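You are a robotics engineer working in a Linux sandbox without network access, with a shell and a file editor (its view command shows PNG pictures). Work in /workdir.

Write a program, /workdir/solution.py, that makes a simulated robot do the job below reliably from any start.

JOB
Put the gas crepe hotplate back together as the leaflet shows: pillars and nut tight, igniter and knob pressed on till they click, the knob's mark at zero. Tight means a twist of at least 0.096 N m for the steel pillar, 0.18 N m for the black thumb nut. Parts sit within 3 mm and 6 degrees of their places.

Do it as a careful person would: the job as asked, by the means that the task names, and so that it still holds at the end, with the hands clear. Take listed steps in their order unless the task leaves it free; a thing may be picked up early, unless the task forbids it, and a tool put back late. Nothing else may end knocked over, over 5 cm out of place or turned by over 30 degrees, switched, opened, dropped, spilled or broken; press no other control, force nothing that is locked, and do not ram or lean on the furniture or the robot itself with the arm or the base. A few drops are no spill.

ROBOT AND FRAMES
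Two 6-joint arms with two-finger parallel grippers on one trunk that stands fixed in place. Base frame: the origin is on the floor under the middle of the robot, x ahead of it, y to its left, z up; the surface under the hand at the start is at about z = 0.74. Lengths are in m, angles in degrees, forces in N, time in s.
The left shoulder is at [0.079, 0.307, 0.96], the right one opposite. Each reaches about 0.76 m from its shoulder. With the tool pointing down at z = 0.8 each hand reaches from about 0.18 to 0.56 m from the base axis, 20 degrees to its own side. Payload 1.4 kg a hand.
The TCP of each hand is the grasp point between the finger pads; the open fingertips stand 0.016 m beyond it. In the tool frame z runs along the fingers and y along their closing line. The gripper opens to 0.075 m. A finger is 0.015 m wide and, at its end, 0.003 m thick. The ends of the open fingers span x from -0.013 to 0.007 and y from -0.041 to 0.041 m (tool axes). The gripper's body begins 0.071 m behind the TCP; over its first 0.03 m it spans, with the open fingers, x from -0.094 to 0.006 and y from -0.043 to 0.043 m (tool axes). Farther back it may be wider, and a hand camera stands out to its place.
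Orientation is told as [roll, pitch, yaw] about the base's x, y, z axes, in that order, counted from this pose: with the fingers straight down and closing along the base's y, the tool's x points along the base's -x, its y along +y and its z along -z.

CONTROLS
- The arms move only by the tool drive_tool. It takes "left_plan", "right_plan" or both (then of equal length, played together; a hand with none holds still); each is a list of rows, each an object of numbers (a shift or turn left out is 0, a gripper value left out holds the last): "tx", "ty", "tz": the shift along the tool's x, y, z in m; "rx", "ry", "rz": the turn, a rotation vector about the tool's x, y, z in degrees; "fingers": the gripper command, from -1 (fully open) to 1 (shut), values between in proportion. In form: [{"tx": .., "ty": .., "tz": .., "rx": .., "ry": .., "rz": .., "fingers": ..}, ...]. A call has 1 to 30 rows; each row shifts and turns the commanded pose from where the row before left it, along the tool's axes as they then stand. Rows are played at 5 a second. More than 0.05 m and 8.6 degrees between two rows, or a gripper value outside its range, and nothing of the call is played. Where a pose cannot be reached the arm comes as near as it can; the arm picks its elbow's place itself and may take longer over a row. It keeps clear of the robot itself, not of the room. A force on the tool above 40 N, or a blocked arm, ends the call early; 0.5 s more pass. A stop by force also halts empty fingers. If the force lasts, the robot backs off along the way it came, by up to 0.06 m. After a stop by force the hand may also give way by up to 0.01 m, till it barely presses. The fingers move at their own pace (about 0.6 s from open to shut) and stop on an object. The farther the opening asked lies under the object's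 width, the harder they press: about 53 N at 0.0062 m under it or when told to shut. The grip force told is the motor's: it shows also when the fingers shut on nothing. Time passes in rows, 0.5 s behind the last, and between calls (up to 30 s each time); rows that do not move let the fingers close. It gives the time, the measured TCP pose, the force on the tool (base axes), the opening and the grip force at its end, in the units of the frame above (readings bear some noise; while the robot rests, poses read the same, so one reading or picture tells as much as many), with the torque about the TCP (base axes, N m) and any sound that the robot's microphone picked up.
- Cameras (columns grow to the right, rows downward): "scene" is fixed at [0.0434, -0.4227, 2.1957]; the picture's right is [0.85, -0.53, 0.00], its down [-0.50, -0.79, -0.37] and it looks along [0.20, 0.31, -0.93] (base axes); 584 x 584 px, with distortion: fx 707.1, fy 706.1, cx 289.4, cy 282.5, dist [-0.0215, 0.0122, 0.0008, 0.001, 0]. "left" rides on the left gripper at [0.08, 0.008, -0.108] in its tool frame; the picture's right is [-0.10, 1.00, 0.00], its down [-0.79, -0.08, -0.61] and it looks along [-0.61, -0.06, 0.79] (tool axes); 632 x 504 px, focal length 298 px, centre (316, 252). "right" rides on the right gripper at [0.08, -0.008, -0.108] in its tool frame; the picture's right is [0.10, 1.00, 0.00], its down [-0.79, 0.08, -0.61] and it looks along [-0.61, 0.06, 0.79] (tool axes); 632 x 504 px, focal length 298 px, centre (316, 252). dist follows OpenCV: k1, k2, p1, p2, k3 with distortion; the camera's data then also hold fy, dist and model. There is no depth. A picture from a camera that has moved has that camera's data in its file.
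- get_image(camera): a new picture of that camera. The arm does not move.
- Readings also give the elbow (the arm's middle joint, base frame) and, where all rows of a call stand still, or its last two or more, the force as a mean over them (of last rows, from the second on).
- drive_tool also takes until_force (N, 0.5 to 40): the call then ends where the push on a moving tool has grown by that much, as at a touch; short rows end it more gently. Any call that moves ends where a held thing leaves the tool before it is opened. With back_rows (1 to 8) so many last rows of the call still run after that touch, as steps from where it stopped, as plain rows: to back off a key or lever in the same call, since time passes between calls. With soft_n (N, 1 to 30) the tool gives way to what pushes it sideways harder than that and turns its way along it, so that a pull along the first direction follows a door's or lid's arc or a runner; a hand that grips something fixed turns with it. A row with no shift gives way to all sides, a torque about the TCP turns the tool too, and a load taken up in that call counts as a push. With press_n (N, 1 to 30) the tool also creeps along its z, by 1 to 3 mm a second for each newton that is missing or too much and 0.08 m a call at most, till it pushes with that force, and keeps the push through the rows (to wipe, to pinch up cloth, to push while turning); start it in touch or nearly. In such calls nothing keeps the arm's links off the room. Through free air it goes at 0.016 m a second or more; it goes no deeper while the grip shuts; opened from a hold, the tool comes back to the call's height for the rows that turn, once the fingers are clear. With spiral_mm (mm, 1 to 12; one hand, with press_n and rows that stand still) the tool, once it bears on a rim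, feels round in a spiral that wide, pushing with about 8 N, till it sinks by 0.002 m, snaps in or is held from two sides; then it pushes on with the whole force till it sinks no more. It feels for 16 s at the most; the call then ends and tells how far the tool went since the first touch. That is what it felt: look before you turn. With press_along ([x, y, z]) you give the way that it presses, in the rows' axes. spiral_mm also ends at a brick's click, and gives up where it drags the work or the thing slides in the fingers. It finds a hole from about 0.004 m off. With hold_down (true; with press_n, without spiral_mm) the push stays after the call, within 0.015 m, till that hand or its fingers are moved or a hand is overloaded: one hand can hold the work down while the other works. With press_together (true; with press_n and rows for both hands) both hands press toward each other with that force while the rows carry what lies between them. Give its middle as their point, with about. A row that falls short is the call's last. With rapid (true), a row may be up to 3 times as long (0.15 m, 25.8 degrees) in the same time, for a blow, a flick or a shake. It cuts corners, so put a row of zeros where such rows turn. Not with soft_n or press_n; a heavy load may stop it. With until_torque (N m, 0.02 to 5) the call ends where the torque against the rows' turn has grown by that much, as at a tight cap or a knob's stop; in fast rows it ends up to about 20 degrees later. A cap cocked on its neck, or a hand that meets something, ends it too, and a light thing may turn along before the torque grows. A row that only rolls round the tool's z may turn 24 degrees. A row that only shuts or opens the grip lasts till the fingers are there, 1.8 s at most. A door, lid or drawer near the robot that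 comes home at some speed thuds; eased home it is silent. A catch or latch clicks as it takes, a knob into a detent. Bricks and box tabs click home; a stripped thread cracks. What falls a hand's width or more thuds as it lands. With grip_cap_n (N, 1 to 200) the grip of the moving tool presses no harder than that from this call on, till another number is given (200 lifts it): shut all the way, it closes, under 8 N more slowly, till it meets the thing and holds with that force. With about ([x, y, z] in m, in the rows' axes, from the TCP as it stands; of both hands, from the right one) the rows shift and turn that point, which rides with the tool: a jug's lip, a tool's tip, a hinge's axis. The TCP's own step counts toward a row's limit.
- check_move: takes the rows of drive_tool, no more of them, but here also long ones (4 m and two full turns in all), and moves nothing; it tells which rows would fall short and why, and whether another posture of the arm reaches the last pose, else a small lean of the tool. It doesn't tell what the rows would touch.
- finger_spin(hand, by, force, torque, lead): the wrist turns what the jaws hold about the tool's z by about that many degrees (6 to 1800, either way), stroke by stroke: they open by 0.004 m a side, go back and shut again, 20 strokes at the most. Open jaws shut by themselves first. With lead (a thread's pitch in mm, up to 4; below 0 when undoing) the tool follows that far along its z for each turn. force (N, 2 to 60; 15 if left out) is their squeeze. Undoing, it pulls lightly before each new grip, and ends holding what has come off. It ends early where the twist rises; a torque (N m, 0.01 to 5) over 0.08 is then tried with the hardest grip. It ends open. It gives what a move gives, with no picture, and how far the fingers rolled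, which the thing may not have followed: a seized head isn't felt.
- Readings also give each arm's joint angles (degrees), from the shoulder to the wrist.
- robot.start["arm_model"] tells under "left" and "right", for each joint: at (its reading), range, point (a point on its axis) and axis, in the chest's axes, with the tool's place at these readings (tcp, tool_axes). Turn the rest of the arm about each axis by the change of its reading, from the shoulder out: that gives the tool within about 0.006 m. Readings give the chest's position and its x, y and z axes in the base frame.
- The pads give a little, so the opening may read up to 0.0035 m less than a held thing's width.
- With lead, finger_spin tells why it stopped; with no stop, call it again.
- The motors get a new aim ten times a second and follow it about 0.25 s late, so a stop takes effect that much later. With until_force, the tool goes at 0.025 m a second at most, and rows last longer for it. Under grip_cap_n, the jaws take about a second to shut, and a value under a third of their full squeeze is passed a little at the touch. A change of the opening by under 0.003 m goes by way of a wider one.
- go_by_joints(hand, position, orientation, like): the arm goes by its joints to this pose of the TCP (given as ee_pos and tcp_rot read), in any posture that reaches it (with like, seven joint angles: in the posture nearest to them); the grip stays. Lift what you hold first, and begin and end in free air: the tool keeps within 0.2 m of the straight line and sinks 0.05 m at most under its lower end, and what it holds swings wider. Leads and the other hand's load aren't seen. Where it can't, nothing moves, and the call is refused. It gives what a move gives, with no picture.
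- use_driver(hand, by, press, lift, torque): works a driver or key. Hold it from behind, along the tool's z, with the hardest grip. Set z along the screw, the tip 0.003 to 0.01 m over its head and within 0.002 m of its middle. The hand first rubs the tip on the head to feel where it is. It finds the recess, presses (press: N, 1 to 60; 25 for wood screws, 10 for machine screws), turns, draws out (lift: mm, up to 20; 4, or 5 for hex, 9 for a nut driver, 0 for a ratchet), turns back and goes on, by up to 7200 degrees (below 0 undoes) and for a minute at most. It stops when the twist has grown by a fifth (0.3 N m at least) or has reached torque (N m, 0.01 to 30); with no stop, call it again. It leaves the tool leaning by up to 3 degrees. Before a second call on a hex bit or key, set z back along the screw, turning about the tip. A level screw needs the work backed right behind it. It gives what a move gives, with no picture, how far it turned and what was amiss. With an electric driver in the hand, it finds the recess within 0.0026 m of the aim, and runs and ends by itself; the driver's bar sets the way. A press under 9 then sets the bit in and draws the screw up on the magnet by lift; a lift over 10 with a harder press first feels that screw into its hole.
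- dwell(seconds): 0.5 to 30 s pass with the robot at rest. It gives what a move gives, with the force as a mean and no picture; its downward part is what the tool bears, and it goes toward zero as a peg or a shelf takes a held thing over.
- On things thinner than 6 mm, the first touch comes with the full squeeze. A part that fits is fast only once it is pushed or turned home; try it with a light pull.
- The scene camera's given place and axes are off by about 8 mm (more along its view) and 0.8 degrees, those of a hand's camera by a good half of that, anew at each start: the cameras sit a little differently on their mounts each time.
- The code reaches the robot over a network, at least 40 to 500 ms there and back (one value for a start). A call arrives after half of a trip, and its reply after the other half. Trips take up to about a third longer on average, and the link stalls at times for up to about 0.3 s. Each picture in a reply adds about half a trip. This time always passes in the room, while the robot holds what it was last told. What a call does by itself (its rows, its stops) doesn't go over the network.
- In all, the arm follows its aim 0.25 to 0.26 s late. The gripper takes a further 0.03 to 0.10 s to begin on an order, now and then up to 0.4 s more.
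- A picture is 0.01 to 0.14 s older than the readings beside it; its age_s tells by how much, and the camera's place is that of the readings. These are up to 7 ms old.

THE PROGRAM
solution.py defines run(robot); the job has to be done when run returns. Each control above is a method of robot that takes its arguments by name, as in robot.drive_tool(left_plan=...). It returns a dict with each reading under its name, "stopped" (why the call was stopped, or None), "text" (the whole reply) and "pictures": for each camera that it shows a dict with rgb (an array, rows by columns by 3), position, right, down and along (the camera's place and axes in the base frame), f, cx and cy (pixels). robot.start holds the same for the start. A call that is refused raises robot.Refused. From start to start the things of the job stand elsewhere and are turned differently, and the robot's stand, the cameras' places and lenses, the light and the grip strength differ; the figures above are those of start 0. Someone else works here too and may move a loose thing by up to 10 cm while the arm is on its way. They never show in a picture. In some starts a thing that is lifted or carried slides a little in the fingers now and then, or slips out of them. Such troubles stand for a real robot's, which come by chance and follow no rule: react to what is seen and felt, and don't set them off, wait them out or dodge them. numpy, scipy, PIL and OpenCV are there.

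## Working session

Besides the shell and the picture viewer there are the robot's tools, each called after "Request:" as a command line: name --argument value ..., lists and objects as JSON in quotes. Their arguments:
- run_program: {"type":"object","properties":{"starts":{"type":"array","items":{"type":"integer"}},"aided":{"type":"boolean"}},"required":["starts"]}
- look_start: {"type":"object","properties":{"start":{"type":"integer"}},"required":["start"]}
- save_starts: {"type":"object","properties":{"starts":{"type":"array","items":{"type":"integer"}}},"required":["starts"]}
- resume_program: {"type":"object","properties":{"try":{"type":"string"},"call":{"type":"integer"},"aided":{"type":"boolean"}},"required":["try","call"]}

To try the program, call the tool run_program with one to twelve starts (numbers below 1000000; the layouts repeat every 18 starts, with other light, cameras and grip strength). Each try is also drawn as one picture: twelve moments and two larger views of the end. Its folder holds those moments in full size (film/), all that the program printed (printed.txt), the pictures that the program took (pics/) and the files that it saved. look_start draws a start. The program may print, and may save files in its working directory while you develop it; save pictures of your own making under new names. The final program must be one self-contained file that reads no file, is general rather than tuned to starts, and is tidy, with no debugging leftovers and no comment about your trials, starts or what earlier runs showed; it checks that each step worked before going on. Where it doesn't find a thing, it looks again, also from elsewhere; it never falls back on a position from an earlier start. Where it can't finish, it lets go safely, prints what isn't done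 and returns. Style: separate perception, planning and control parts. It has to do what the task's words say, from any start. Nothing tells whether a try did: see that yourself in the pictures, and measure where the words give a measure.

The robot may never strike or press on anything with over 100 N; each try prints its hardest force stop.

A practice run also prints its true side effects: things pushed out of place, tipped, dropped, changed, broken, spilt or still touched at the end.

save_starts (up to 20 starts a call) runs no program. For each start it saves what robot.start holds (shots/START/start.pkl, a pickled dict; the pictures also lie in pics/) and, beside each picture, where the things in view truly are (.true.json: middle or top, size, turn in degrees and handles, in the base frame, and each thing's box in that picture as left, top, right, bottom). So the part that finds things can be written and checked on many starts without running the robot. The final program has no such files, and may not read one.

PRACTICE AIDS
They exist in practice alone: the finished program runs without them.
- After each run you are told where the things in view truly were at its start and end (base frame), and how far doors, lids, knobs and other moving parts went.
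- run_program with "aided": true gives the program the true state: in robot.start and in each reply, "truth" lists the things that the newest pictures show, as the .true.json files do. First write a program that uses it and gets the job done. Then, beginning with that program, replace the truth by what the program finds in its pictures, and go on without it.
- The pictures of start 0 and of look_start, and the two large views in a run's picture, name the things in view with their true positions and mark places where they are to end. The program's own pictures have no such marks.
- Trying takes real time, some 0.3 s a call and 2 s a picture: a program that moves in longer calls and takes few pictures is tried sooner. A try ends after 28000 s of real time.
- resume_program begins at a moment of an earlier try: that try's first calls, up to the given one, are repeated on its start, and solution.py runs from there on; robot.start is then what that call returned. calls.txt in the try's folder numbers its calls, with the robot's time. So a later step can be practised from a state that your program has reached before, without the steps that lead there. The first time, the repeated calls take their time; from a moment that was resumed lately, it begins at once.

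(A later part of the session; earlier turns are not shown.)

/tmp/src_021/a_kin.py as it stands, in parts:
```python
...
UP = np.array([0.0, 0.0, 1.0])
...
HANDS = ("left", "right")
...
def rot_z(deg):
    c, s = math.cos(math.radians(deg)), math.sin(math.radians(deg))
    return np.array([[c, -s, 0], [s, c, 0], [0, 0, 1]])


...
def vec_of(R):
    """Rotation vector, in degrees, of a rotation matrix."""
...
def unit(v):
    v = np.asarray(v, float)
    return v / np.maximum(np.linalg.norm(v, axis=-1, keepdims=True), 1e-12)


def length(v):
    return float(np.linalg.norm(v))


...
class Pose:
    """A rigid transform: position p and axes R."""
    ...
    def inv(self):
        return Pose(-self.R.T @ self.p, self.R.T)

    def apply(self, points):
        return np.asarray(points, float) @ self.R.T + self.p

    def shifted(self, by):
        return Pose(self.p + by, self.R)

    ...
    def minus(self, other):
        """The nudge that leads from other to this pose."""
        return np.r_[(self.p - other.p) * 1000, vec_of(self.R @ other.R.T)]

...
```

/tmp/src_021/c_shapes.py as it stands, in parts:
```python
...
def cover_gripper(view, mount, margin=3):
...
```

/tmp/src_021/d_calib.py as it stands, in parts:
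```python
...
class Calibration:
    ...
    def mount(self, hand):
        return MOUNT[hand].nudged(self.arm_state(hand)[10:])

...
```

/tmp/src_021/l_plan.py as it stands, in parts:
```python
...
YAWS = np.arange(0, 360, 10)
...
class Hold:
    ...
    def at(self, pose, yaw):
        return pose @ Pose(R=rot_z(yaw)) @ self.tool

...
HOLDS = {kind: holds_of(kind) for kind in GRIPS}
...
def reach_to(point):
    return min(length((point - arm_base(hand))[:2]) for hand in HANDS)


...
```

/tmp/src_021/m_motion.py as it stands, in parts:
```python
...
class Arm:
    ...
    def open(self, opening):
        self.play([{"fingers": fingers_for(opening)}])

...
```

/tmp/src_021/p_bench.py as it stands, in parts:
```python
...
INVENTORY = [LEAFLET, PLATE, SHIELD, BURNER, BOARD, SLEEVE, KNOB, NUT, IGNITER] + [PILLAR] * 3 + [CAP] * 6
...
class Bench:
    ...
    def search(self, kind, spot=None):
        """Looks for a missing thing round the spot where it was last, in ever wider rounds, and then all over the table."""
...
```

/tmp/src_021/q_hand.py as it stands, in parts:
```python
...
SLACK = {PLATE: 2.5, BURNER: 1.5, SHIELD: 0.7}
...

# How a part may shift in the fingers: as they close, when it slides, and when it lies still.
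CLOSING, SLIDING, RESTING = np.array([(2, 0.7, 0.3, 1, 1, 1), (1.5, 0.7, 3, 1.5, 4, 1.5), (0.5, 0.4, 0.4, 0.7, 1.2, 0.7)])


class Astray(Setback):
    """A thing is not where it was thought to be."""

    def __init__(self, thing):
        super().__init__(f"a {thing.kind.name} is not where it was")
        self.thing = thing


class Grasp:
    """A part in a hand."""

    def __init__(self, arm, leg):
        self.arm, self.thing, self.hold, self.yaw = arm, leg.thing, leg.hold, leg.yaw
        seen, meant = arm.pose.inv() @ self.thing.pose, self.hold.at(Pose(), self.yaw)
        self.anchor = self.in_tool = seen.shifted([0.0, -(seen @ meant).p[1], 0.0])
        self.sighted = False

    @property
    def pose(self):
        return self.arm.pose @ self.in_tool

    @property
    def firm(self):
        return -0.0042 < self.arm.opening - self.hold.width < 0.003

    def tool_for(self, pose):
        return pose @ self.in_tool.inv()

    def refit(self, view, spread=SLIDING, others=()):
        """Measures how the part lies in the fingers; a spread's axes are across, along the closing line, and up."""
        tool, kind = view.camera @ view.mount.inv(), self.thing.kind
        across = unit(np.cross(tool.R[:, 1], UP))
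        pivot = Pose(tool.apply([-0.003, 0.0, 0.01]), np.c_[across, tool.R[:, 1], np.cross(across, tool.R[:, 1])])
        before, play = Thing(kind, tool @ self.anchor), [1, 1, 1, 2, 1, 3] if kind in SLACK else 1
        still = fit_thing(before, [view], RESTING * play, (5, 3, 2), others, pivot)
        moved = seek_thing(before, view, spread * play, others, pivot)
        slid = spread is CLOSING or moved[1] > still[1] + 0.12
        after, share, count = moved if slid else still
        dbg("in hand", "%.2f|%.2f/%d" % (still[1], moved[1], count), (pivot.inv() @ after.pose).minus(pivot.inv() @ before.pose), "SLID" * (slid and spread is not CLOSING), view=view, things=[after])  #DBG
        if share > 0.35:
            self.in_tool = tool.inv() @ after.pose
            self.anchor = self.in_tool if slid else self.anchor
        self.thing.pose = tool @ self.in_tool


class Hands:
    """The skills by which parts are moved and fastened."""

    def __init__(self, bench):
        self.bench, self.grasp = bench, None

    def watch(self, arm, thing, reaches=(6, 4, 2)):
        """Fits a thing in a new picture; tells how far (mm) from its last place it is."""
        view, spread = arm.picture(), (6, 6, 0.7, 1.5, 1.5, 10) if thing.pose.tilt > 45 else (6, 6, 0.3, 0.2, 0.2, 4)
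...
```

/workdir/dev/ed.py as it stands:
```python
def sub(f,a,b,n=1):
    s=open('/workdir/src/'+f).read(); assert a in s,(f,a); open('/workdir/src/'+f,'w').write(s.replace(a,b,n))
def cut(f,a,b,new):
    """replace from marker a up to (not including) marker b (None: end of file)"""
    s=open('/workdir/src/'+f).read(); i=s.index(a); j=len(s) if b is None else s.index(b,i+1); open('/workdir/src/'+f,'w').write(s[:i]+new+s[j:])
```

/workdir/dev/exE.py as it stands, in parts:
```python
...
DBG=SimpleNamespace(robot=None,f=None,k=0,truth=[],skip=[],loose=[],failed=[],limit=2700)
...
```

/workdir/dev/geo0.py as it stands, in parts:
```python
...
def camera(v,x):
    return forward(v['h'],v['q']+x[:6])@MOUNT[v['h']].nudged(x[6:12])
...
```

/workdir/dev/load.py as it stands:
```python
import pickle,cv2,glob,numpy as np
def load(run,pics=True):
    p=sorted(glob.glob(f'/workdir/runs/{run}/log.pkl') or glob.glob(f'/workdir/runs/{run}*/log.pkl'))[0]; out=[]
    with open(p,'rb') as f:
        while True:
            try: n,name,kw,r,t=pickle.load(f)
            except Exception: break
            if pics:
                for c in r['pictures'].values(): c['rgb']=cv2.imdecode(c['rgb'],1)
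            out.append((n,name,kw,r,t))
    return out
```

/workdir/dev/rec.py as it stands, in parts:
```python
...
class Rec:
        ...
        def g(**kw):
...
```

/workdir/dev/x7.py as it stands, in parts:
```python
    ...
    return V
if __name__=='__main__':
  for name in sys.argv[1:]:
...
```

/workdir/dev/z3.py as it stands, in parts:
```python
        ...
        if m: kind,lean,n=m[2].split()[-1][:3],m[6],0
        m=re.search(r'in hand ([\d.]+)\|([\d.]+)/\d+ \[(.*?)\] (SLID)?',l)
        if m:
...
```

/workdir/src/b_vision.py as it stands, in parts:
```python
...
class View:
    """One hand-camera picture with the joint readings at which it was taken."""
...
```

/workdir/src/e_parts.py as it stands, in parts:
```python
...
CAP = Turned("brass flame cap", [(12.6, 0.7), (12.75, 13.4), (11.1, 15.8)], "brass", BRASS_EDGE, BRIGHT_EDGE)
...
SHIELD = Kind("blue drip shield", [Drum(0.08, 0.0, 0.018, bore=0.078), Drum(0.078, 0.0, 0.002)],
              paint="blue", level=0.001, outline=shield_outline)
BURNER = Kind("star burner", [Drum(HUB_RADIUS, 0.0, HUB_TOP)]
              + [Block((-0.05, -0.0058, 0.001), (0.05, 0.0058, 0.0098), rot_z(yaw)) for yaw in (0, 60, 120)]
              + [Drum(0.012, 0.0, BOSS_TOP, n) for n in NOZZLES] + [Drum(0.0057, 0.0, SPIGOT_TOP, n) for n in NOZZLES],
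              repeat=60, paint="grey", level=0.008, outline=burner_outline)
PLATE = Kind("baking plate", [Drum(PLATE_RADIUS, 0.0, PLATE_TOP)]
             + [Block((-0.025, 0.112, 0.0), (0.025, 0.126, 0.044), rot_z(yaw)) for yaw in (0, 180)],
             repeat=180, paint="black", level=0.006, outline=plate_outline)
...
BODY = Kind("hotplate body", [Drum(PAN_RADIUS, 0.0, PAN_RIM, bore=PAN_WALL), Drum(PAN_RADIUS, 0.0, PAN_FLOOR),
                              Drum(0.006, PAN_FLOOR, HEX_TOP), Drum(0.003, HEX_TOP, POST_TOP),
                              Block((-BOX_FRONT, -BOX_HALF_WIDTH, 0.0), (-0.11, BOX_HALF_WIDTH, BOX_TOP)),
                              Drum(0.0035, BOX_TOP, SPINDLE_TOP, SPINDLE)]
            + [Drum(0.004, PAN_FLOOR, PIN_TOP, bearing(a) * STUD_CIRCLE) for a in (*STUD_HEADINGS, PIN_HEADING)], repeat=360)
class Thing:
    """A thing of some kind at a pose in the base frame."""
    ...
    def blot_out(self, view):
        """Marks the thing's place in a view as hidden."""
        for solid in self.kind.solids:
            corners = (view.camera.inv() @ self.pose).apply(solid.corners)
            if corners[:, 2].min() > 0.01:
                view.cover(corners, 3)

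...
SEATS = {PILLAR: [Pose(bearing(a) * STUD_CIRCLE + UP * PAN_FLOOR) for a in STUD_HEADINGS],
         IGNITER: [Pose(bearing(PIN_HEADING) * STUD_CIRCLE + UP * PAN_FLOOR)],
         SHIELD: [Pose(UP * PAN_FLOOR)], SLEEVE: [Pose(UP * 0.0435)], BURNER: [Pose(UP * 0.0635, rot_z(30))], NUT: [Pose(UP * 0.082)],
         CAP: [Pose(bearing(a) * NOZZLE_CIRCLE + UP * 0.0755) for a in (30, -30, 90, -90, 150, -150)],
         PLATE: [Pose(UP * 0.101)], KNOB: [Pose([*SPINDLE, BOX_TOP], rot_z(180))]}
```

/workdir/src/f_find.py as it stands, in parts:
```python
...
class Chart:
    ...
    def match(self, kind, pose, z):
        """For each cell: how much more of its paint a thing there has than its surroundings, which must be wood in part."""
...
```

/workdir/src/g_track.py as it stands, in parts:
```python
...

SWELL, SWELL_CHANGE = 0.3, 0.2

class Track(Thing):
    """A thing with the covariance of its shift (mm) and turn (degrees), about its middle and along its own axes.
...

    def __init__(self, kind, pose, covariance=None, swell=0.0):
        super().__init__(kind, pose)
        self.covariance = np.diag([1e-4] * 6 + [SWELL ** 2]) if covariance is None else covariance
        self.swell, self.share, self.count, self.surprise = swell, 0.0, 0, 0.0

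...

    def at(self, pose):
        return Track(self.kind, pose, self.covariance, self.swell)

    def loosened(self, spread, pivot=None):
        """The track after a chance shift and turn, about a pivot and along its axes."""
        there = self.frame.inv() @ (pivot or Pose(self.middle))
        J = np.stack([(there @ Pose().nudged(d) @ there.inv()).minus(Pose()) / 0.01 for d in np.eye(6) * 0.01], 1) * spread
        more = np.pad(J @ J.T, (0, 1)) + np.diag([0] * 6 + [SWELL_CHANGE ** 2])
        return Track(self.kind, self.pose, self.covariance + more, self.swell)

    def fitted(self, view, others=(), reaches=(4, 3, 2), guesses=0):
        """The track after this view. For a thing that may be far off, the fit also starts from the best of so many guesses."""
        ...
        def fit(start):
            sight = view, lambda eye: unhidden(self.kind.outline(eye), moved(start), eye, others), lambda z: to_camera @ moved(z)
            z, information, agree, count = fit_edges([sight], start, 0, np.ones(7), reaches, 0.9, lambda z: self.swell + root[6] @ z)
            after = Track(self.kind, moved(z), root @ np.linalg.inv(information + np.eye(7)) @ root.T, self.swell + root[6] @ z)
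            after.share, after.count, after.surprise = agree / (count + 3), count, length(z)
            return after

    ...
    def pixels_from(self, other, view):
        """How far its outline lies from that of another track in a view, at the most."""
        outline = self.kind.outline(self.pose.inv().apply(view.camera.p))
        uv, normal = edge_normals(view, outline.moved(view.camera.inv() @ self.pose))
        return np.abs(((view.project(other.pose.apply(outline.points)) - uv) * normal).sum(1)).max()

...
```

```bash
cd /workdir/dev; cat > e2.py <<'E'
from ed import *
cut('q_hand.py','# How a part may shift in the fingers','class Astray','''# How a part may shift in the fingers: as they close, when it slides, and when it lies still.
CLOSING, SLIDING, RESTING = np.array([(1.0, 0.7, 0.5, 1, 2, 1), (2.5, 0.7, 6, 1.5, 5, 1.5), (0.25, 0.25, 0.3, 0.5, 1.0, 0.5)])
CAMERA_PLAY = (0.35, 0.35, 0.35, 0.12, 0.12, 0.12)


''')
cut('q_hand.py','class Grasp:','class Hands:','''class Grasp:
    """A part in a hand."""

    def __init__(self, arm, leg, track):
        self.arm, self.thing, self.hold, self.yaw, self.track = arm, leg.thing, leg.hold, leg.yaw, track
        seen, meant = arm.pose.inv() @ track.pose, self.hold.at(Pose(), self.yaw)
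        self.in_tool = seen.shifted([0.0, -(seen @ meant).p[1], 0.0])
        self.sighted = False

    @property
    def pose(self):
        return self.arm.pose @ self.in_tool

    @property
    def firm(self):
        return -0.0042 < self.arm.opening - self.hold.width < 0.003

    def tool_for(self, pose):
        return pose @ self.in_tool.inv()

    def refit(self, view, others, spread=RESTING):
        """Measures how the part lies in the fingers; a spread's axes are across, along the closing line, and up.

        Tells whether the part was well seen."""
        tool, kind = view.camera @ view.mount.inv(), self.thing.kind
        across = unit(np.cross(tool.R[:, 1], UP))
        pivot = Pose(tool.apply([-0.003, 0.0, 0.01]), np.c_[across, tool.R[:, 1], np.cross(across, tool.R[:, 1])])
        before, play = self.track.at(tool @ self.in_tool), [1, 1, 1, 2, 1, 3] if kind in SLACK else 1
        still = before.loosened(spread * play, pivot).fitted(view, others)
        moved = before.loosened(SLIDING * play, pivot).fitted(view, others, (7, 5, 3, 2), 500)
        slid = moved.share > max(still.share + 0.2, 0.45) and moved.pixels_from(still, view) > 1.5
        after = moved if slid else still
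        dbg("in hand", "%.2f|%.2f/%d" % (still.share, moved.share, moved.count), (pivot.inv() @ after.pose).minus(pivot.inv() @ before.pose), "SLID" * int(slid), view=view, things=[after])  #DBG
        if after.share > 0.35:
            self.track, self.in_tool = after, tool.inv() @ after.pose
        self.thing.pose = tool @ self.in_tool
        return after.share > 0.35


''')
E
PYTHONPATH=. python3 e2.py
cat > prep.py <<'E'
"""collect pick/place picture sequences from aided logs into one pickle per try"""
from common import *
import re,pickle,os
from multiprocessing import Pool
KN={k.name:k for k in set(INVENTORY)}
V=lambda s:np.array([float(x) for x in s.split()])
def one(d):
    run=d.split('/')[-1]; L=load(run,False); Bp,BR,F,border,x=pickle.load(open(d+'/found.pkl','rb'))
    T0=[t for t in L[0][3]['truth'] if t['name']=='hotplate body'][0]
    def tb(t): R=rot_z(t['yaw']+90); return Pose(np.r_[t['centre'][:2],.74]+R@[.0205,0,0],R)
    shift=Bp-tb(T0).p; body=Pose(Bp,BR); N={}; w={'left':.075,'right':.075}; seated={}
    for n,name,kw,r,t in L:
        for h in HANDS: w[h]=r.get(h+'_width',w[h])
        if name=='get_image':
            last=(kw['camera'],r['pictures'][kw['camera']],w[kw['camera']]); tr=r.get('truth',[])
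            for t in tr:
                if t['name']=='hotplate body' and length(tb(t).p+shift-body.p)>.004: body=tb(t).shifted(shift)
            for k,S in SEATS.items():
                for i,s in enumerate(S):
                    if any(t['name']==k.name and length(np.array(t['centre'])+shift-Thing(k,body@s).middle)<.005 for t in tr): seated[k.name,i]=1
        if name=='note' and kw['tag'] in('watch','in hand'):
            N[kw['k']]=dict(pic=last,camera=kw['camera'],mount=kw['mount'],thing=kw['things'][0],body=(body.p,body.R),seated=list(seated))
    legs=[];lines=open(d+'/trace.txt').read().split('\n');cur=None
    for i,l in enumerate(lines):
        m=re.match(r'\d+ (\d+)s == (.*?) (left|right) (True|False) (drag)?.*lean (\d+)/(\d+)',l)
        if m:
            cur=dict(run=run,kind=m[2],final=m[4]=='True',lean=int(m[6]),lean0=int(m[7]),steps=[],F=[f for f in F if f[0] in('peg board',)])
            if not m[5] and cur['final']: legs.append(cur)
        elif cur and ('!!' in l or ' over ' in l or 'strokes' in l): cur=None
        elif cur and re.search(r' (watch|in hand) ',l):
            s=dict(N[int(l.split('#')[-1])],tag='watch' if 'watch' in l else 'hand',k=l.split('#')[-1],line=l)
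            t=re.search(r'sight True.* part \[(.*?)\] tru \[(.*?)\] T(\d+)',lines[i+1])
            if t and s['tag']=='hand': s.update(part=V(t[1]),tru=V(t[2]),T=int(t[3]))
            cur['steps'].append(s)
    pickle.dump([g for g in legs if any('tru' in s for s in g['steps'])],open('/tmp/legs_%s.pkl'%run,'wb'))
if __name__=='__main__':
    Pool(8).map(one,sum((glob.glob('/workdir/runs/%s*'%r) for r in sys.argv[1:]),[]))
E
nproc; time python3 prep.py 019 020 021; ls /tmp/legs_* | wc -l
cat > tr.py <<'E'
from common import *
import pickle,re,os
from multiprocessing import Pool
KN={k.name:k for k in set(INVENTORY)}
def dbg(*a,**k): LOG.append(a)
import common; common.dbg=dbg; LOG=[]
P=dict(z=1.5,zfar=3.0,t=0.6)
for a in sys.argv[1:]:
    if '=' in a: exec(a,common.__dict__ if a.split('=')[0].isupper() else P)
def mk(s):
    h,p,op=s['pic']; p=dict(p); p['rgb']=cv2.imdecode(p['rgb'],1); v=View(p,h,op)
    v.camera,v.mount=Pose(*s['camera']),Pose(*s['mount']); cover_gripper(v,v.mount); return v
def others(g,s,pose,v):
    body=Pose(*s['body']); O=[Thing(BODY,body)]+[Thing(KN[k],body@SEATS[KN[k]][i]) for k,i in s['seated']]+[Thing(KN[f[0]],Pose(f[1],f[2])) for f in g['F']]
    th=Thing(KN[g['kind']],pose); O=[o for o in O if length((o.middle-th.middle)[:2])<o.kind.radius+th.kind.radius+.08 and not(o.kind is th.kind and length(o.middle-th.middle)<.012)]
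    for o in O:
        if o.kind is th.kind: o.blot_out(v)
    return O
def one(g):
    kind=KN[g['kind']]; out=[]; grasp=track=None; old=None; txt=[]
    for s in g['steps']:
        v=mk(s); pose=Pose(*s['thing'][1:]); tool=v.camera@v.mount.inv()
        if s['tag']=='watch':
            if track is None:
                far=np.clip((reach_to(pose.p)-.5)/.2,0,1); z=P['z']+(P['zfar']-P['z'])*far
                track=Track(kind,pose).loosened((6,6,z,1.5,1.5,10) if pose.tilt>45 else (6,6,z,P['t'],P['t'],4))
            else: track=track.loosened(common.CAMERA_PLAY,tool)
            track=track.fitted(v,others(g,s,track.pose,v),(6,4,2)); oldpose=pose; txt.append('w%.2f'%track.share)
        else:
            first=grasp is None
            if first:
                h=HOLDS[kind][0]
                if kind in(SHIELD,PLATE):
                    c=[(length((x.at(track.pose,y).p-tool.p))+.05*length(vec_of(x.at(track.pose,y).R.T@tool.R))/57,i,y) for i,x in enumerate(HOLDS[kind]) for y in (YAWS if kind is SHIELD else (0,180))]
                    _,i,y=min(c); h=HOLDS[kind][i]
                else: y=0
                leg=SimpleNamespace(thing=Thing(kind,track.pose),hold=h,yaw=y)
                grasp=Grasp(SimpleNamespace(pose=tool),leg,track.loosened(common.CAMERA_PLAY,tool))
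                if kind not in(SHIELD,PLATE):
                    seen=tool.inv()@track.pose; a=seen.inv().p[2]; grasp.in_tool=seen.shifted([0,-seen.apply([0,0,np.clip(a,0,kind.height)])[1],0])
                old=grasp.in_tool
            LOG.clear(); ok=grasp.refit(v,others(g,s,tool@grasp.in_tool,v),common.CLOSING if first else common.RESTING)
            txt.append('#%s %s%s'%(s['k'],LOG[-1][1],'S%s'%np.round(LOG[-1][2]).astype(int) if LOG[-1][3] else ''))
            m=re.search(r'in hand ([\d.]+)\|([\d.]+)',s['line'])
            if float(m[2] if first or 'SLID' in s['line'] else m[1])>.35: old=tool.inv()@pose
            if 'tru' in s:
                a,b=Thing(kind,tool@old),Thing(kind,tool@grasp.in_tool); d=b.pose.minus(a.pose)
                e=s['tru']+(b.middle-a.middle)*1000; dep=unit(np.cross(tool.R[:,1],UP)); dep*=np.sign(dep@v.camera.R[:,2])
                f=lambda e:np.r_[e@dep,e@np.cross(UP,dep),e[2]]
                out=[f(s['tru']),f(e),length(s['part'][3:5])-s['T'],length(s['part'][3:5]+d[3:5])-s['T'],ok,grasp.track.share,np.sqrt(np.linalg.eigvalsh(grasp.track.foot_covariance))[-1],grasp.track.swell]
    return g['run'][9:],g['kind'].split()[-1][:3],g['lean'],out,' '.join(txt)
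if __name__=='__main__':
    G=sum((pickle.load(open(f,'rb')) for f in sorted(glob.glob('/tmp/legs_*'))),[])
    R=Pool(os.cpu_count()).map(one,G,1); pickle.dump(R,open('/tmp/tr.pkl','wb')); np.set_printoptions(precision=1)
    def st(name,S):
        if not S: return
        o,n=(np.array([r[3][i] for r in S]) for i in(0,1)); c=lambda x:np.sqrt((np.clip(x,-5,5)**2).mean(0))
        print('%-6s %3d old'%(name,len(S)),c(o),'new',c(n),'mean',np.clip(n,-5,5).mean(0),'tilt %.1f %.1f'%tuple(c(np.array([r[3][2:4] for r in S]))),'>2.5: %d %d'%tuple((np.hypot(x[:,0],x[:,1])>2.5).sum() for x in(o,n)),'share %.2f sig %.1f swell %.2f'%tuple(np.median([r[3][5:8] for r in S],0)),'unsure',sum(not r[3][4] for r in S),'slid',sum('S' in r[4] for r in R if any(r is x for x in S)))
    if '-k' in sys.argv:
        for k in dict.fromkeys(r[1] for r in R): st(k,[r for r in R if r[1]==k and r[2]<41])
    st('low',[r for r in R if r[2]<25]); st('mid',[r for r in R if 25<=r[2]<41]); st('high',[r for r in R if r[2]>=41])
    if '-v' in sys.argv:
        for r in R:
            if length(r[3][1])>4 or not r[3][4] or 'S' in r[4]: print(*r[:3],r[3][0],r[3][1],re.sub(' +',' ',r[4]))
E
time OMP_NUM_THREADS=1 python3 tr.py -k -v 2>&1 | cut -c1-190
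```

```text
2
15
pil     39 old [2.  1.  1.4] new [1.4 1.  1.5] mean [ 0.  -0.   0.7] tilt 1.7 1.1 >2.5: 8 5 share 0.67 sig 0.8 swell 0.12 unsure 2 slid 2
ign     16 old [1.5 1.3 2.4] new [1.7 1.1 1.2] mean [0.6 0.6 0.4] tilt 2.4 1.0 >2.5: 3 3 share 0.76 sig 0.9 swell 0.08 unsure 0 slid 1
shi     16 old [1.2 1.7 1. ] new [1.3 1.8 1.1] mean [0.4 0.3 0. ] tilt 0.5 0.5 >2.5: 5 4 share 0.56 sig 0.4 swell -0.05 unsure 0 slid 7
sle      8 old [1.4 1.3 1. ] new [0.7 1.3 0.6] mean [0.5 0.6 0. ] tilt 1.3 0.4 >2.5: 1 0 share 0.79 sig 0.9 swell 0.08 unsure 0 slid 1
bur     10 old [0.7 0.7 0.7] new [0.5 0.7 0.7] mean [-0.2 -0.2 -0.1] tilt 0.4 0.4 >2.5: 0 0 share 0.71 sig 0.2 swell -0.36 unsure 0 slid 0
cap     55 old [1.5 1.1 1.4] new [1.3 1.1 1.2] mean [-0.3  0.2  0.3] tilt 2.5 1.6 >2.5: 5 6 share 0.73 sig 0.8 swell 0.30 unsure 3 slid 2
nut      4 old [0.9 0.3 1.8] new [0.8 0.3 0.9] mean [-0.4 -0.2 -0. ] tilt 2.6 0.5 >2.5: 0 0 share 0.65 sig 0.9 swell -0.12 unsure 0 slid 0
pla      1 old [0.4 0.2 0.4] new [0.4 0.2 0. ] mean [-0.4  0.2 -0. ] tilt 0.5 0.5 >2.5: 0 0 share 0.62 sig 1.7 swell 0.35 unsure 0 slid 0
low    107 old [1.4 1.  1.3] new [1.2 1.1 1.2] mean [0.1 0.2 0.3] tilt 1.4 1.0 >2.5: 13 11 share 0.71 sig 0.7 swell 0.12 unsure 1 slid 9
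mid     42 old [1.9 1.4 1.7] new [1.5 1.3 1.3] mean [-0.3  0.2  0.3] tilt 3.1 1.6 >2.5: 9 7 share 0.71 sig 1.2 swell 0.10 unsure 4 slid 4
high    30 old [2.4 1.6 1.8] new [2.  1.6 1.5] mean [-0.5  0.2  0.3] tilt 1.9 1.4 >2.5: 12 8 share 0.70 sig 1.6 swell 0.03 unsure 1 slid 8
113 pil 0 [-3.3  0.2  3.5] [-3.1  0.2  3.2] w0.73 w0.72 #15 0.69|0.69/36 #16 0.56|0.62/36 #17 0.71|0.71/36
113 shi 8 [0.3 0.5 1.1] [ 2.4  2.  -0. ] w0.96 w0.87 #27 0.28|0.63/78S[ 9 0 -2 0 -1 -5] #28 0.53|0.54/79 #29 0.54|0.58/78
114 shi 8 [1.4 0.4 1.6] [1.5 1.1 1.1] w0.93 w0.86 #27 0.34|0.56/86S[ 5 -1 -2 0 -2 -3] #28 0.53|0.60/90 #29 0.61|0.58/90
114 nut 50 [-1.6  0.6  0.9] [-1.   0.6  0.8] w0.93 w0.84 #47 0.43|0.49/27 #48 0.27|0.65/23S[-1 0 3 0 2 0] #49 0.62|0.63/24
114 cap 44 [1.2 1.9 0.3] [-1.3  2.1  2.7] w0.73 w0.79 #54 0.41|0.44/32 #55 0.34|0.42/30 #57 0.34|0.51/33
127 pil 0 [-0.  -0.2 -0.4] [ 0.1 -0.3 -0.4] w0.69 w0.55 #3 0.61|0.62/36 #4 0.51|0.55/36 #5 0.31|0.38/38
127 shi 8 [ 0.7 -0.4  1.6] [ 0.6 -0.5  1.3] w0.87 w0.83 #27 0.30|0.66/62S[-4 -2 -1 0 0 3] #28 0.50|0.60/77 #29 0.53|0.60/78
127 sle 37 [ 2.1  0.5 -1. ] [ 0.2  0.3 -0. ] w0.91 w0.92 #33 0.88|0.88/21 #34 0.10|0.87/25S[ 0 0 -3 0 -3 0] #35 0.86|0.86/25
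128 pil 65 [ 2.9 -2.8 -1.1] [-2.2 -3.1 -0.3] w0.62 w0.76 w0.72 #4 0.61|0.82/21S[ 2 -1 0 0 -1 0] #5 0.80|0.87/39 #6 0.89|0.89/40
128 pil 30 [-0.8  1.3  0.4] [0.3 1.6 5.8] w0.59 w0.50 #12 0.55|0.84/25S[-3 0 5 0 4 0] #13 0.41|0.41/41 #14 0.28|0.48/32
128 pil 44 [-0.4 -1.2 -0.2] [-1.5 -0.8 -0.3] w0.57 w0.53 #18 0.42|0.67/36S[-1 0 -1 0 1 0] #19 0.46|0.70/43S[ 5 0 0 0 -2 0] #20 0.67|0.67/40
128 cap 54 [-1.1 -0.9  1.1] [-0.7 -0.7  1. ] w0.58 w0.45 #76 0.37|0.50/32 #77 0.66|0.67/33 #79 0.43|0.73/8S[0 0 1 0 2 0]
128 cap 54 [ 0.4 -1.4  1.3] [ 1.1 -1.3  1.6] w0.60 w0.18 #90 0.39|0.68/31S[ 0 0 1 0 -5 0] #91 0.68|0.68/31 #93 0.45|0.70/7S[0 0 1 0 1 0]
128 cap 50 [ 0.1 -1.4 -1. ] [-1.7 -1.3 -0.7] w0.60 w0.54 #100 0.34|0.57/24S[-1 0 1 0 3 0] #101 0.37|0.65/28S[ 0 0 -1 0 -4 0] #103 0.61|0.65/28
129 pil 44 [10.5 -1.3 18.6] [ 4.5 -1.1 -3.8] w0.69 w0.67 #7 0.50|0.52/25 #8 0.32|0.66/52S[ 2 -2 -20 -2 -2 0] #9 0.55|0.68/51
131 cap 38 [-10.8  56.3   2.2] [-11.5  55.2  17.5] w0.93 w0.95 #125 0.87|0.90/27 #126 0.05|0.21/25 #128 0.04|0.24/25
132 shi 8 [0.2 0.  1.6] [0.2 0.2 1.5] w0.96 w0.87 #27 0.35|0.61/91S[ 5 -1 -1 0 -1 -3] #28 0.62|0.65/91 #29 0.65|0.67/91
132 sle 44 [-0.6  0.5 -1. ] [-4.2  0.3 -0.1] w0.94 w0.92 #33 0.90|0.90/26 #34 0.89|0.89/25 #35 0.89|0.89/25
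132 nut 50 [0.  1.1 0.4] [-4.7  1.   1. ] w0.93 w0.72 #45 0.83|0.83/20 #46 0.83|0.74/20 #47 0.83|0.83/20
133 shi 8 [ 1.   2.4 -0.4] [-0.7  0.9  0.4] w0.96 w0.70 #59 0.49|0.53/75 #60 0.22|0.59/72S[-4 -1 -2 0 2 2] #61 0.60|0.58/72
133 cap 30 [ 2.   1.1 -1.9] [ 0.4  1.2 -0.7] w0.78 w0.75 #131 0.71|0.80/32 #132 0.68|0.68/34 #134 0.25|0.27/33
134 shi 8 [-0.9 -0.3  0.5] [-0.9 -0.7  0.1] w0.91 w0.76 #57 0.41|0.64/92S[3 2 0 0 0 2] #58 0.63|0.64/92 #59 0.66|0.64/92
134 shi 8 [1.4 1.3 0.1] [ 2.3  3.5 -2.5] w0.64 w0.57 #66 0.37|0.59/80S[ 2 0 -2 1 1 -1] #67 0.51|0.60/80 #68 0.55|0.55/81
139 ign 20 [ 3.3  1.3 -0.5] [ 3.3  1.3 -3.3] w0.76 w0.92 #28 0.47|0.74/35S[ 3 1 1 1 -4 0] #29 0.73|0.74/33 #30 0.49|0.56/19
139 bur 50 [ 1.2  5.7 14.5] [ 1.2  5.7 14.5] w0.79 w0.76 #48 0.78|0.77/180 #49 0.74|0.74/181 #50 0.75|0.73/180
140 cap 30 [ 2.5 -0.4 -1.3] [ 1.3  0.  -1.3] w0.75 w0.72 #111 0.68|0.74/36 #112 0.49|0.55/31 #114 0.25|0.53/26
140 cap 2 [-2.1 -0.1  2.7] [-2.8 -0.   3.8] w0.76 w0.66 #120 0.83|0.84/20 #121 0.80|0.80/31 #123 0.68|0.82/29
140 cap 1 [-0.3  0.3  2.2] [-0.2 -0.   1.9] w0.23 w0.13 #128 0.00|0.75/9S[ 3 0 8 0 -1 0] #129 0.74|0.74/27 #131 0.76|0.77/27
141 nut 54 [ 2.7  2.1 -0.3] [-0.6  1.3  0. ] w0.91 w0.88 #63 0.46|0.67/21 #64 0.42|0.84/22S[0 0 2 0 2 0] #65 0.85|0.85/23
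141 cap 30 [-2.   1.3  0.6] [-1.9  1.4  0.4] w0.86 w0.82 #101 0.59|0.76/34 #102 0.51|0.72/34S[ 0 0 0 0 -4 0] #104 0.69|0.68/33
144 pil 30 [ 2.7  2.1 -0.5] [ 0.6 -0.9 -0.8] w0.79 w0.78 #19 0.83|0.85/37 #20 0.68|0.70/21 #21 0.39|0.77/10S[ 0 0 -1 0 0 0]multiprocessing.pool.RemoteTraceback: 
"""
Traceback (most recent call last):
  File "/workdir/dev/prep.py", line 8, in one
    run=d.split('/')[-1]; L=load(run,False); Bp,BR,F,border,x=pickle.load(open(d+'/found.pkl','rb'))
                                                                          ~~~~^^^^^^^^^^^^^^^^^^^^^
FileNotFoundError: [Errno 2] No such file or directory: '/workdir/runs/019_start123/found.pkl'
"""

The above exception was the direct cause of the following exception:

Traceback (most recent call last):
  File "/workdir/dev/prep.py", line 37, in <module>
    Pool(8).map(one,sum((glob.glob('/workdir/runs/%s*'%r) for r in sys.argv[1:]),[]))
    ~~~~~~~~~~~^^^^^^^^^^^^^^^^^^^^^^^^^^^^^^^^^^^^^^^^^^^^^^^^^^^^^^^^^^^^^^^^^^^^^^
FileNotFoundError: [Errno 2] No such file or directory: '/workdir/runs/019_start123/found.pkl'

real	0m9.991s
user	0m10.667s
sys	0m4.370s

real	1m56.565s
user	3m39.500s
sys	0m2.331s
```

```bash
cd /workdir/dev; cat > e3.py <<'E'
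from ed import *
sub('q_hand.py','''        moved = before.loosened(SLIDING * play, pivot).fitted(view, others, (7, 5, 3, 2), 500)
        slid = moved.share > max(still.share + 0.2, 0.45) and moved.pixels_from(still, view) > 1.5
''','''        moved = before.loosened(SLIDING * play, pivot).fitted(view, others, (7, 5, 3, 2), 500) if still.share < 0.7 else still
        slid = moved.share > max(still.share + 0.18, 0.45) and moved.agree > still.agree + 4 and moved.pixels_from(still, view) > 1.5
''')
sub('g_track.py','after.share, after.count, after.surprise = agree / (count + 3), count, length(z)','after.agree, after.count, after.surprise = agree, count, length(z)')
sub('g_track.py','self.swell, self.share, self.count, self.surprise = swell, 0.0, 0, 0.0','self.swell, self.agree, self.count, self.surprise = USUAL_SWELL.get(kind, 0.05) if swell is None else swell, 0.0, 0, 0.0')
sub('g_track.py','covariance=None, swell=0.0)','covariance=None, swell=None)')
sub('g_track.py','SWELL, SWELL_CHANGE = 0.3, 0.2','SWELL, SWELL_CHANGE, USUAL_SWELL = 0.2, 0.12, {CAP: 0.3, BURNER: -0.3}')
sub('g_track.py','''    def at(self, pose):''','''    @property
    def share(self):
        """How much of its outline lay on edges in the last view."""
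        return self.agree / (self.count + 3)

    def at(self, pose):''')
E
PYTHONPATH=. python3 e3.py; sed -i "s|Pool(8).map(one,sum((glob.glob('/workdir/runs/%s\*'%r) for r in sys.argv\[1:\]),\[\]))|Pool(2).map(one,[d for d in sum((glob.glob('/workdir/runs/%s*'%r) for r in sys.argv[1:]),[]) if os.path.exists(d+'/found.pkl')],1)|" prep.py; python3 prep.py 019 020 021; ls /tmp/legs_* | wc -l
cat > z4.py <<'E'
import re,glob,sys
import numpy as np
V=lambda s:np.array([float(x) for x in s.split()])
D=[];F={}
for f in sorted(sum((glob.glob('/workdir/runs/%s*/trace.txt'%r) for r in sys.argv[1:]),[])):
    for l in open(f):
        m=re.match(r'\d+ (\d+)s == (.*?) (left|right) (True|False) .*lean (\d+)/(\d+)',l)
        if m: kind,lean=m[2].split()[-1][:3],m[6]
        m=re.search(r'sight (True|False) (drift )?\[(.*?)\]',l)
        if m:
            v=V(m[3]); F.setdefault(kind,[]).append(m[1]=='True')
            if m[1]=='True': D.append((np.linalg.norm(v[:3]),np.linalg.norm(v[3:]),f.split('/')[-2][9:],kind,lean))
a=np.array([d[:2] for d in D]); print(len(a),np.percentile(a,[50,90,97],axis=0).round(1).tolist()); print({k:'%d/%d'%(sum(v),len(v)) for k,v in F.items()})
print(' '.join('%s:%s%s %.0f/%.1f'%(d[2],d[3],d[4],d[0],d[1]) for d in D if d[0]>4.5 or d[1]>1.6))
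E
python3 z4.py 019 020 021
(export OMP_NUM_THREADS=1; for p in "z=1.5" "SWELL=0.12 SWELL_CHANGE=0.08" "CAMERA_PLAY=(.7,.7,.7,.2,.2,.2)" "z=1.5 zfar=5" ; do echo $p; python3 tr.py $p; done > /tmp/tr_out.txt 2>&1 &)
```

```text
15
519 [[1.2, 0.2], [2.3, 0.4], [3.2, 0.5]]
{'pil': '195/199', 'ign': '33/36', 'shi': '43/45', 'sle': '25/25', 'bur': '26/29', 'nut': '49/52', 'cap': '141/147', 'pla': '3/43', 'kno': '4/17'}
121:pil10 5/0.3 131:pla18 5/0.9 133:ign65 8/4.8 139:pil37 11/0.5 139:pil37 6/0.4 139:pil10 5/0.1 139:pil10 6/0.2 139:bur50 17/5.6
```

```bash
cd /workdir; cat > dev/z5.py <<'E'
import re,glob,sys
for f in sorted(sum((glob.glob('/workdir/runs/%s*/trace.txt'%r) for r in sys.argv[1:]),[])):
    o=None;O=[]
    for l in open(f):
        m=re.search(r' strokes (\w+) (\S+) (\S+) (\S+)',l)
        if m: o=['%.0f@%.0f'%(float(m[2])-float(m[3]),float(m[4]))]; O.append(o)
        m=re.search(r' stroke (\d+) (True|False) (\S+).* z(\d+)',l)
        if m and m[2]=='True': o.append(m[1]+('z'+m[4] if m[4] not in('40','82') else ''))
    print(f.split('/')[-2][9:],' | '.join(' '.join(o[:9]) for o in O))
E
python3 dev/z5.py 021; cat /tmp/tr_out.txt | cut -c1-150
```

```text
127 200@10 1072 1080 | 200@0 1080 1088 | 200@0 1088 1096
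128 25@70 0z43 0z43 0z43 25z43 25z43 25z43 31z43 38z43 | 105@44 1066 1066 | 115@30 1066 1066 | 90@54 2193 2193
129 80@50 | 60@50 | 55@50 | 40@55 | 200@10 1072 1072 | 200@10 1080 1080
131 200@0 1072 1080 | 200@0 1080 1080 | 200@0 2208 2216
132 165@20 1069 1076 | 200@0 1072 1080 | 200@0 1080 1088 | 200@0 2192 2192
133 135@30 1072 1072 | 200@0 1080 1088 | 200@0 1072 1080 | 180@10 2201 2201
134 40@50 1096 1096 | 165@20 1076 1076 | 140@30 | 115@30 | 150@55 | 80@20
135 95@37 1069 1077 | 200@0 1080 1096 | 200@0 1080 1088 | 200@10 2192 2192
139 105@50 | 75@37 1268 1268 | 165@20 1076 1084 | 200@0 1072 1080
140 120@37 1072 1072 | 200@0 1080 1088 | 200@10 1088 1096 | 200@10 2208 2208
141 55@50 1084 1092 | 200@10 1080 1088 | 200@10 1096 1104 | 115@44 2185 2193
144 140@20 1066 1073 | 200@0 1080 1088 | 200@0 1072 1080 | 200@0 2192 2192
z=1.5
low    107 old [1.4 1.  1.3] new [1.2 1.1 1.2] mean [0.2 0.2 0.2] tilt 1.4 1.0 >2.5: 13 11 share 0.71 sig 0.7 swell 0.14 unsure 1 slid 11
mid     42 old [1.9 1.4 1.7] new [1.4 1.3 1.3] mean [-0.   0.2  0.1] tilt 3.1 1.8 >2.5: 9 6 share 0.71 sig 1.0 swell 0.10 unsure 4 slid 6
high    30 old [2.4 1.6 1.8] new [1.9 1.5 1.3] mean [-0.2  0.2  0.2] tilt 1.9 1.9 >2.5: 12 9 share 0.66 sig 1.5 swell 0.05 unsure 0 slid 9
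SWELL=0.12 SWELL_CHANGE=0.08
```

```bash
cd /workdir; for s in 144 141; do grep -E " (stroke|turn stop) " runs/021_start$s/trace.txt | grep -B3 -A0 -m2 "stroke [0-9]* True" | sed -E 's/ +/ /g' | cut -c1-130; done; grep -E " (stroke|turn stop) " runs/021_start144/trace.txt | tail -5| sed -E 's/ +/ /g' | cut -c1-130; grep -E " (stroke|turn stop) " runs/021_start128/trace.txt | head -8| sed -E 's/ +/ /g' | cut -c1-130; grep -il "crack" runs/*/trace.txt runs/*/calls.txt | head; ls runs/021_start144; tail -5 runs/021_start144/printed.txt | cut -c1-300
```

```text
119 324s stroke 840 False 0.08 [-0.4 -1. -2.6 -0.7 -0.8 0.3] 17.0 37.2 z41 
121 335s stroke 980 False 0.10 [-0.7 -1.3 0.8 -1.1 -0.6 0.5] 17.1 36.7 z40 
123 345s turn stop stopped in row 12 (left hand): the torque grew by the amou 
123 345s stroke 1066 True -0.06 [ 0.9 0.1 0.4 -0.5 -0.7 0.3] 17.0 43.5 z40 
125 350s turn stop stopped in row 3 (left hand): the torque grew by the amoun 
125 350s stroke 1073 True -0.17 [ 0.1 0.3 -1. 0.2 0. 1.2] 17.0 53.2 z40 
139 362s stroke 990 False -0.01 [ 1.1 -1.1 5.2 -0. -0.3 0.5] 17.1 40.6 z40 
141 369s stroke 1045 False 0.08 [ 0.5 -1.4 4.3 -0.1 0.1 0.5] 17.1 41.6 z40 
143 376s turn stop stopped in row 6 (left hand): the torque grew by the amoun 
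143 376s stroke 1084 True -0.10 [ 0.4 -0.1 1.2 0. -0. 3.8] 17.1 47.9 z40 
145 380s turn stop stopped in row 3 (left hand): the torque grew by the amoun 
145 380s stroke 1092 True -0.20 [ 0.9 0.8 2.9 0.1 -0.5 2.7] 16.7 48.6 z40 
468 1294s stroke 2000 False 0.02 [ 0.4 0.7 -3.1 -0.4 -0.1 0.2] 25.6 39.3 snap z82 
470 1308s turn stop stopped in row 25 (left hand): the torque grew by the amou 
470 1308s stroke 2192 True -0.06 [ 2. 2. -3.2 -0.5 -0.2 -2. ] 27.0 53.1 snap z82 
472 1315s turn stop stopped in row 2 (left hand): the torque grew by the amoun 
472 1315s stroke 2192 True -0.03 [-0.9 -1.5 -1.2 -0.1 0.1 -3.2] 25.5 53.6 snap z82 
138 308s turn stop stopped in row 2 (right hand): the torque grew by the amo 
138 308s stroke 0 True -0.07 [-0.7 0.7 -0.4 -0.3 -0. -0.2] 17.2 36.3 z43 
140 311s turn stop stopped in row 2 (right hand): the torque grew by the amo 
140 311s stroke 0 True -0.17 [-0.6 0.1 -0.8 -0.2 0.1 -0.6] 17.2 36.8 z43 
142 314s turn stop stopped in row 2 (right hand): the torque grew by the amo 
142 314s stroke 0 True -0.49 [-0.7 0.2 -1.5 -0. 0.1 -2.5] 17.1 36.3 z43 
144 319s stroke 25 False 0.11 [-1. -1.5 -3.2 0. 0.7 -0.2] 16.9 36.0 z43 
146 323s turn stop stopped in row 2 (right hand): the torque grew by the amo 
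calls.txt
dbg
film
film.png
found.pkl
log.pkl
pics
printed.txt
solution.py
trace.txt
solution.py:464: RuntimeWarning: Mean of empty slice.
  return np.nan_to_num(edge_score(view, uv, normal, outline.style, width, full), nan=unseen).mean(1)
numpy/_core/_methods.py:136: RuntimeWarning: invalid value encountered in divide
  ret = um.true_divide(
done 1717.0 []
```

```bash
cd /workdir; for f in $(grep -l "!! .*left the tool" runs/0{1[3-9],2}*/trace.txt); do n=$(grep -n "!! .*left the tool" $f | head -1 | cut -d: -f1); echo "${f:5:13} $(head -$n $f | grep -E "==|strokes" | tail -1 | cut -d' ' -f4- | cut -c1-60) / $(head -$((n-1)) $f | tail -1 | cut -c1-30) / $(sed -n ${n}p $f | cut -d' ' -f1,10,11)/ $(tail -n +$n $f | grep -m1 search | sed -E 's/ +/ /g' | cut -c1-140)"; done; cat /tmp/tr_out.txt | tail -n +5 | cut -c1-110
```

```text
018_start100/ left 405.0 235.0 19.999999999999993  / 309 979s stroke 2210.0 [-3.5 - / 313 row 7/ 
018_start101/ left 432.5 232.5 0.0  / 262 776s stroke 2200.0 [ 1.2 - / 266 row 9/ 
021_start127/ star burner right True  cost 2.3 lean 37/37 [ 381.1 -279.7   / 390 1042s lifted [-0.9  0.6 -2 / 391 row 4/ 400 1058s search star burner 0.13 [ 381. -279.9 741.9] 0.0 0.7640716442161035 tru [ 2.5 0.1 -0.5] T0 Y-160 z0 
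021_start129/ white igniter left True  cost 4.0 lean 25/65 [465.5 525.3 74 / 345 851s !! a white igniter do / 346 row 5/ 361 877s search white igniter 0.22 [617.3 239.3 753.9] 94.8624347609108 0.2878104965983949 tru [107.2 209.3 -36.6] T90 Y-162 z37 
021_start133/ star burner right False  cost 2.7 lean 0/0 [ 320.  -374.3  7 / 563 1442s lifted [-0.9 -0.  -1 / 564 row 13/ 573 1458s search star burner 0.13 [ 419.1 -185.2 740.7] 0.0 0.6643662967221955 tru [-1.4 0.9 -0.5] T0 Y8 z0 
021_start134/ blue drip shield right True  cost 2.6 lean 31/31 [ 700.  -32 / 685 1620s lifted [ -9.1   0.5  / 686 row 4/ 
021_start135/ baking plate left True  cost 3.9 lean 18/18 [540.  400.  739 / 691 1846s lifted [ 4.1 -1.7 -1 / 692 row 29/ 
021_start139/ star burner right True  cost 4.1 lean 50/50 [ 665.9 -556.5   / 461 1278s !! a star burner doe / 462 row 20/ 701 1704s search black thumb nut 0.13 [ 772.9 -169.2 741.4] 0.0 0.4265391150368224 tru [ 1.9 -0.4 0. ] T0 Y-26 z0 
SWELL=0.12 SWELL_CHANGE=0.08
low    107 old [1.4 1.  1.3] new [1.2 1.1 1.2] mean [0.2 0.2 0.2] tilt 1.4 0.9 >2.5: 13 11 share 0.71 sig 0.6 
mid     42 old [1.9 1.4 1.7] new [1.3 1.3 1.3] mean [-0.1  0.2  0.2] tilt 3.1 1.7 >2.5: 9 7 share 0.71 sig 0.9
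high    30 old [2.4 1.6 1.8] new [2.  1.5 1.3] mean [-0.3  0.2  0.2] tilt 1.9 1.9 >2.5: 12 11 share 0.66 sig 1
CAMERA_PLAY=(.7,.7,.7,.2,.2,.2)
```

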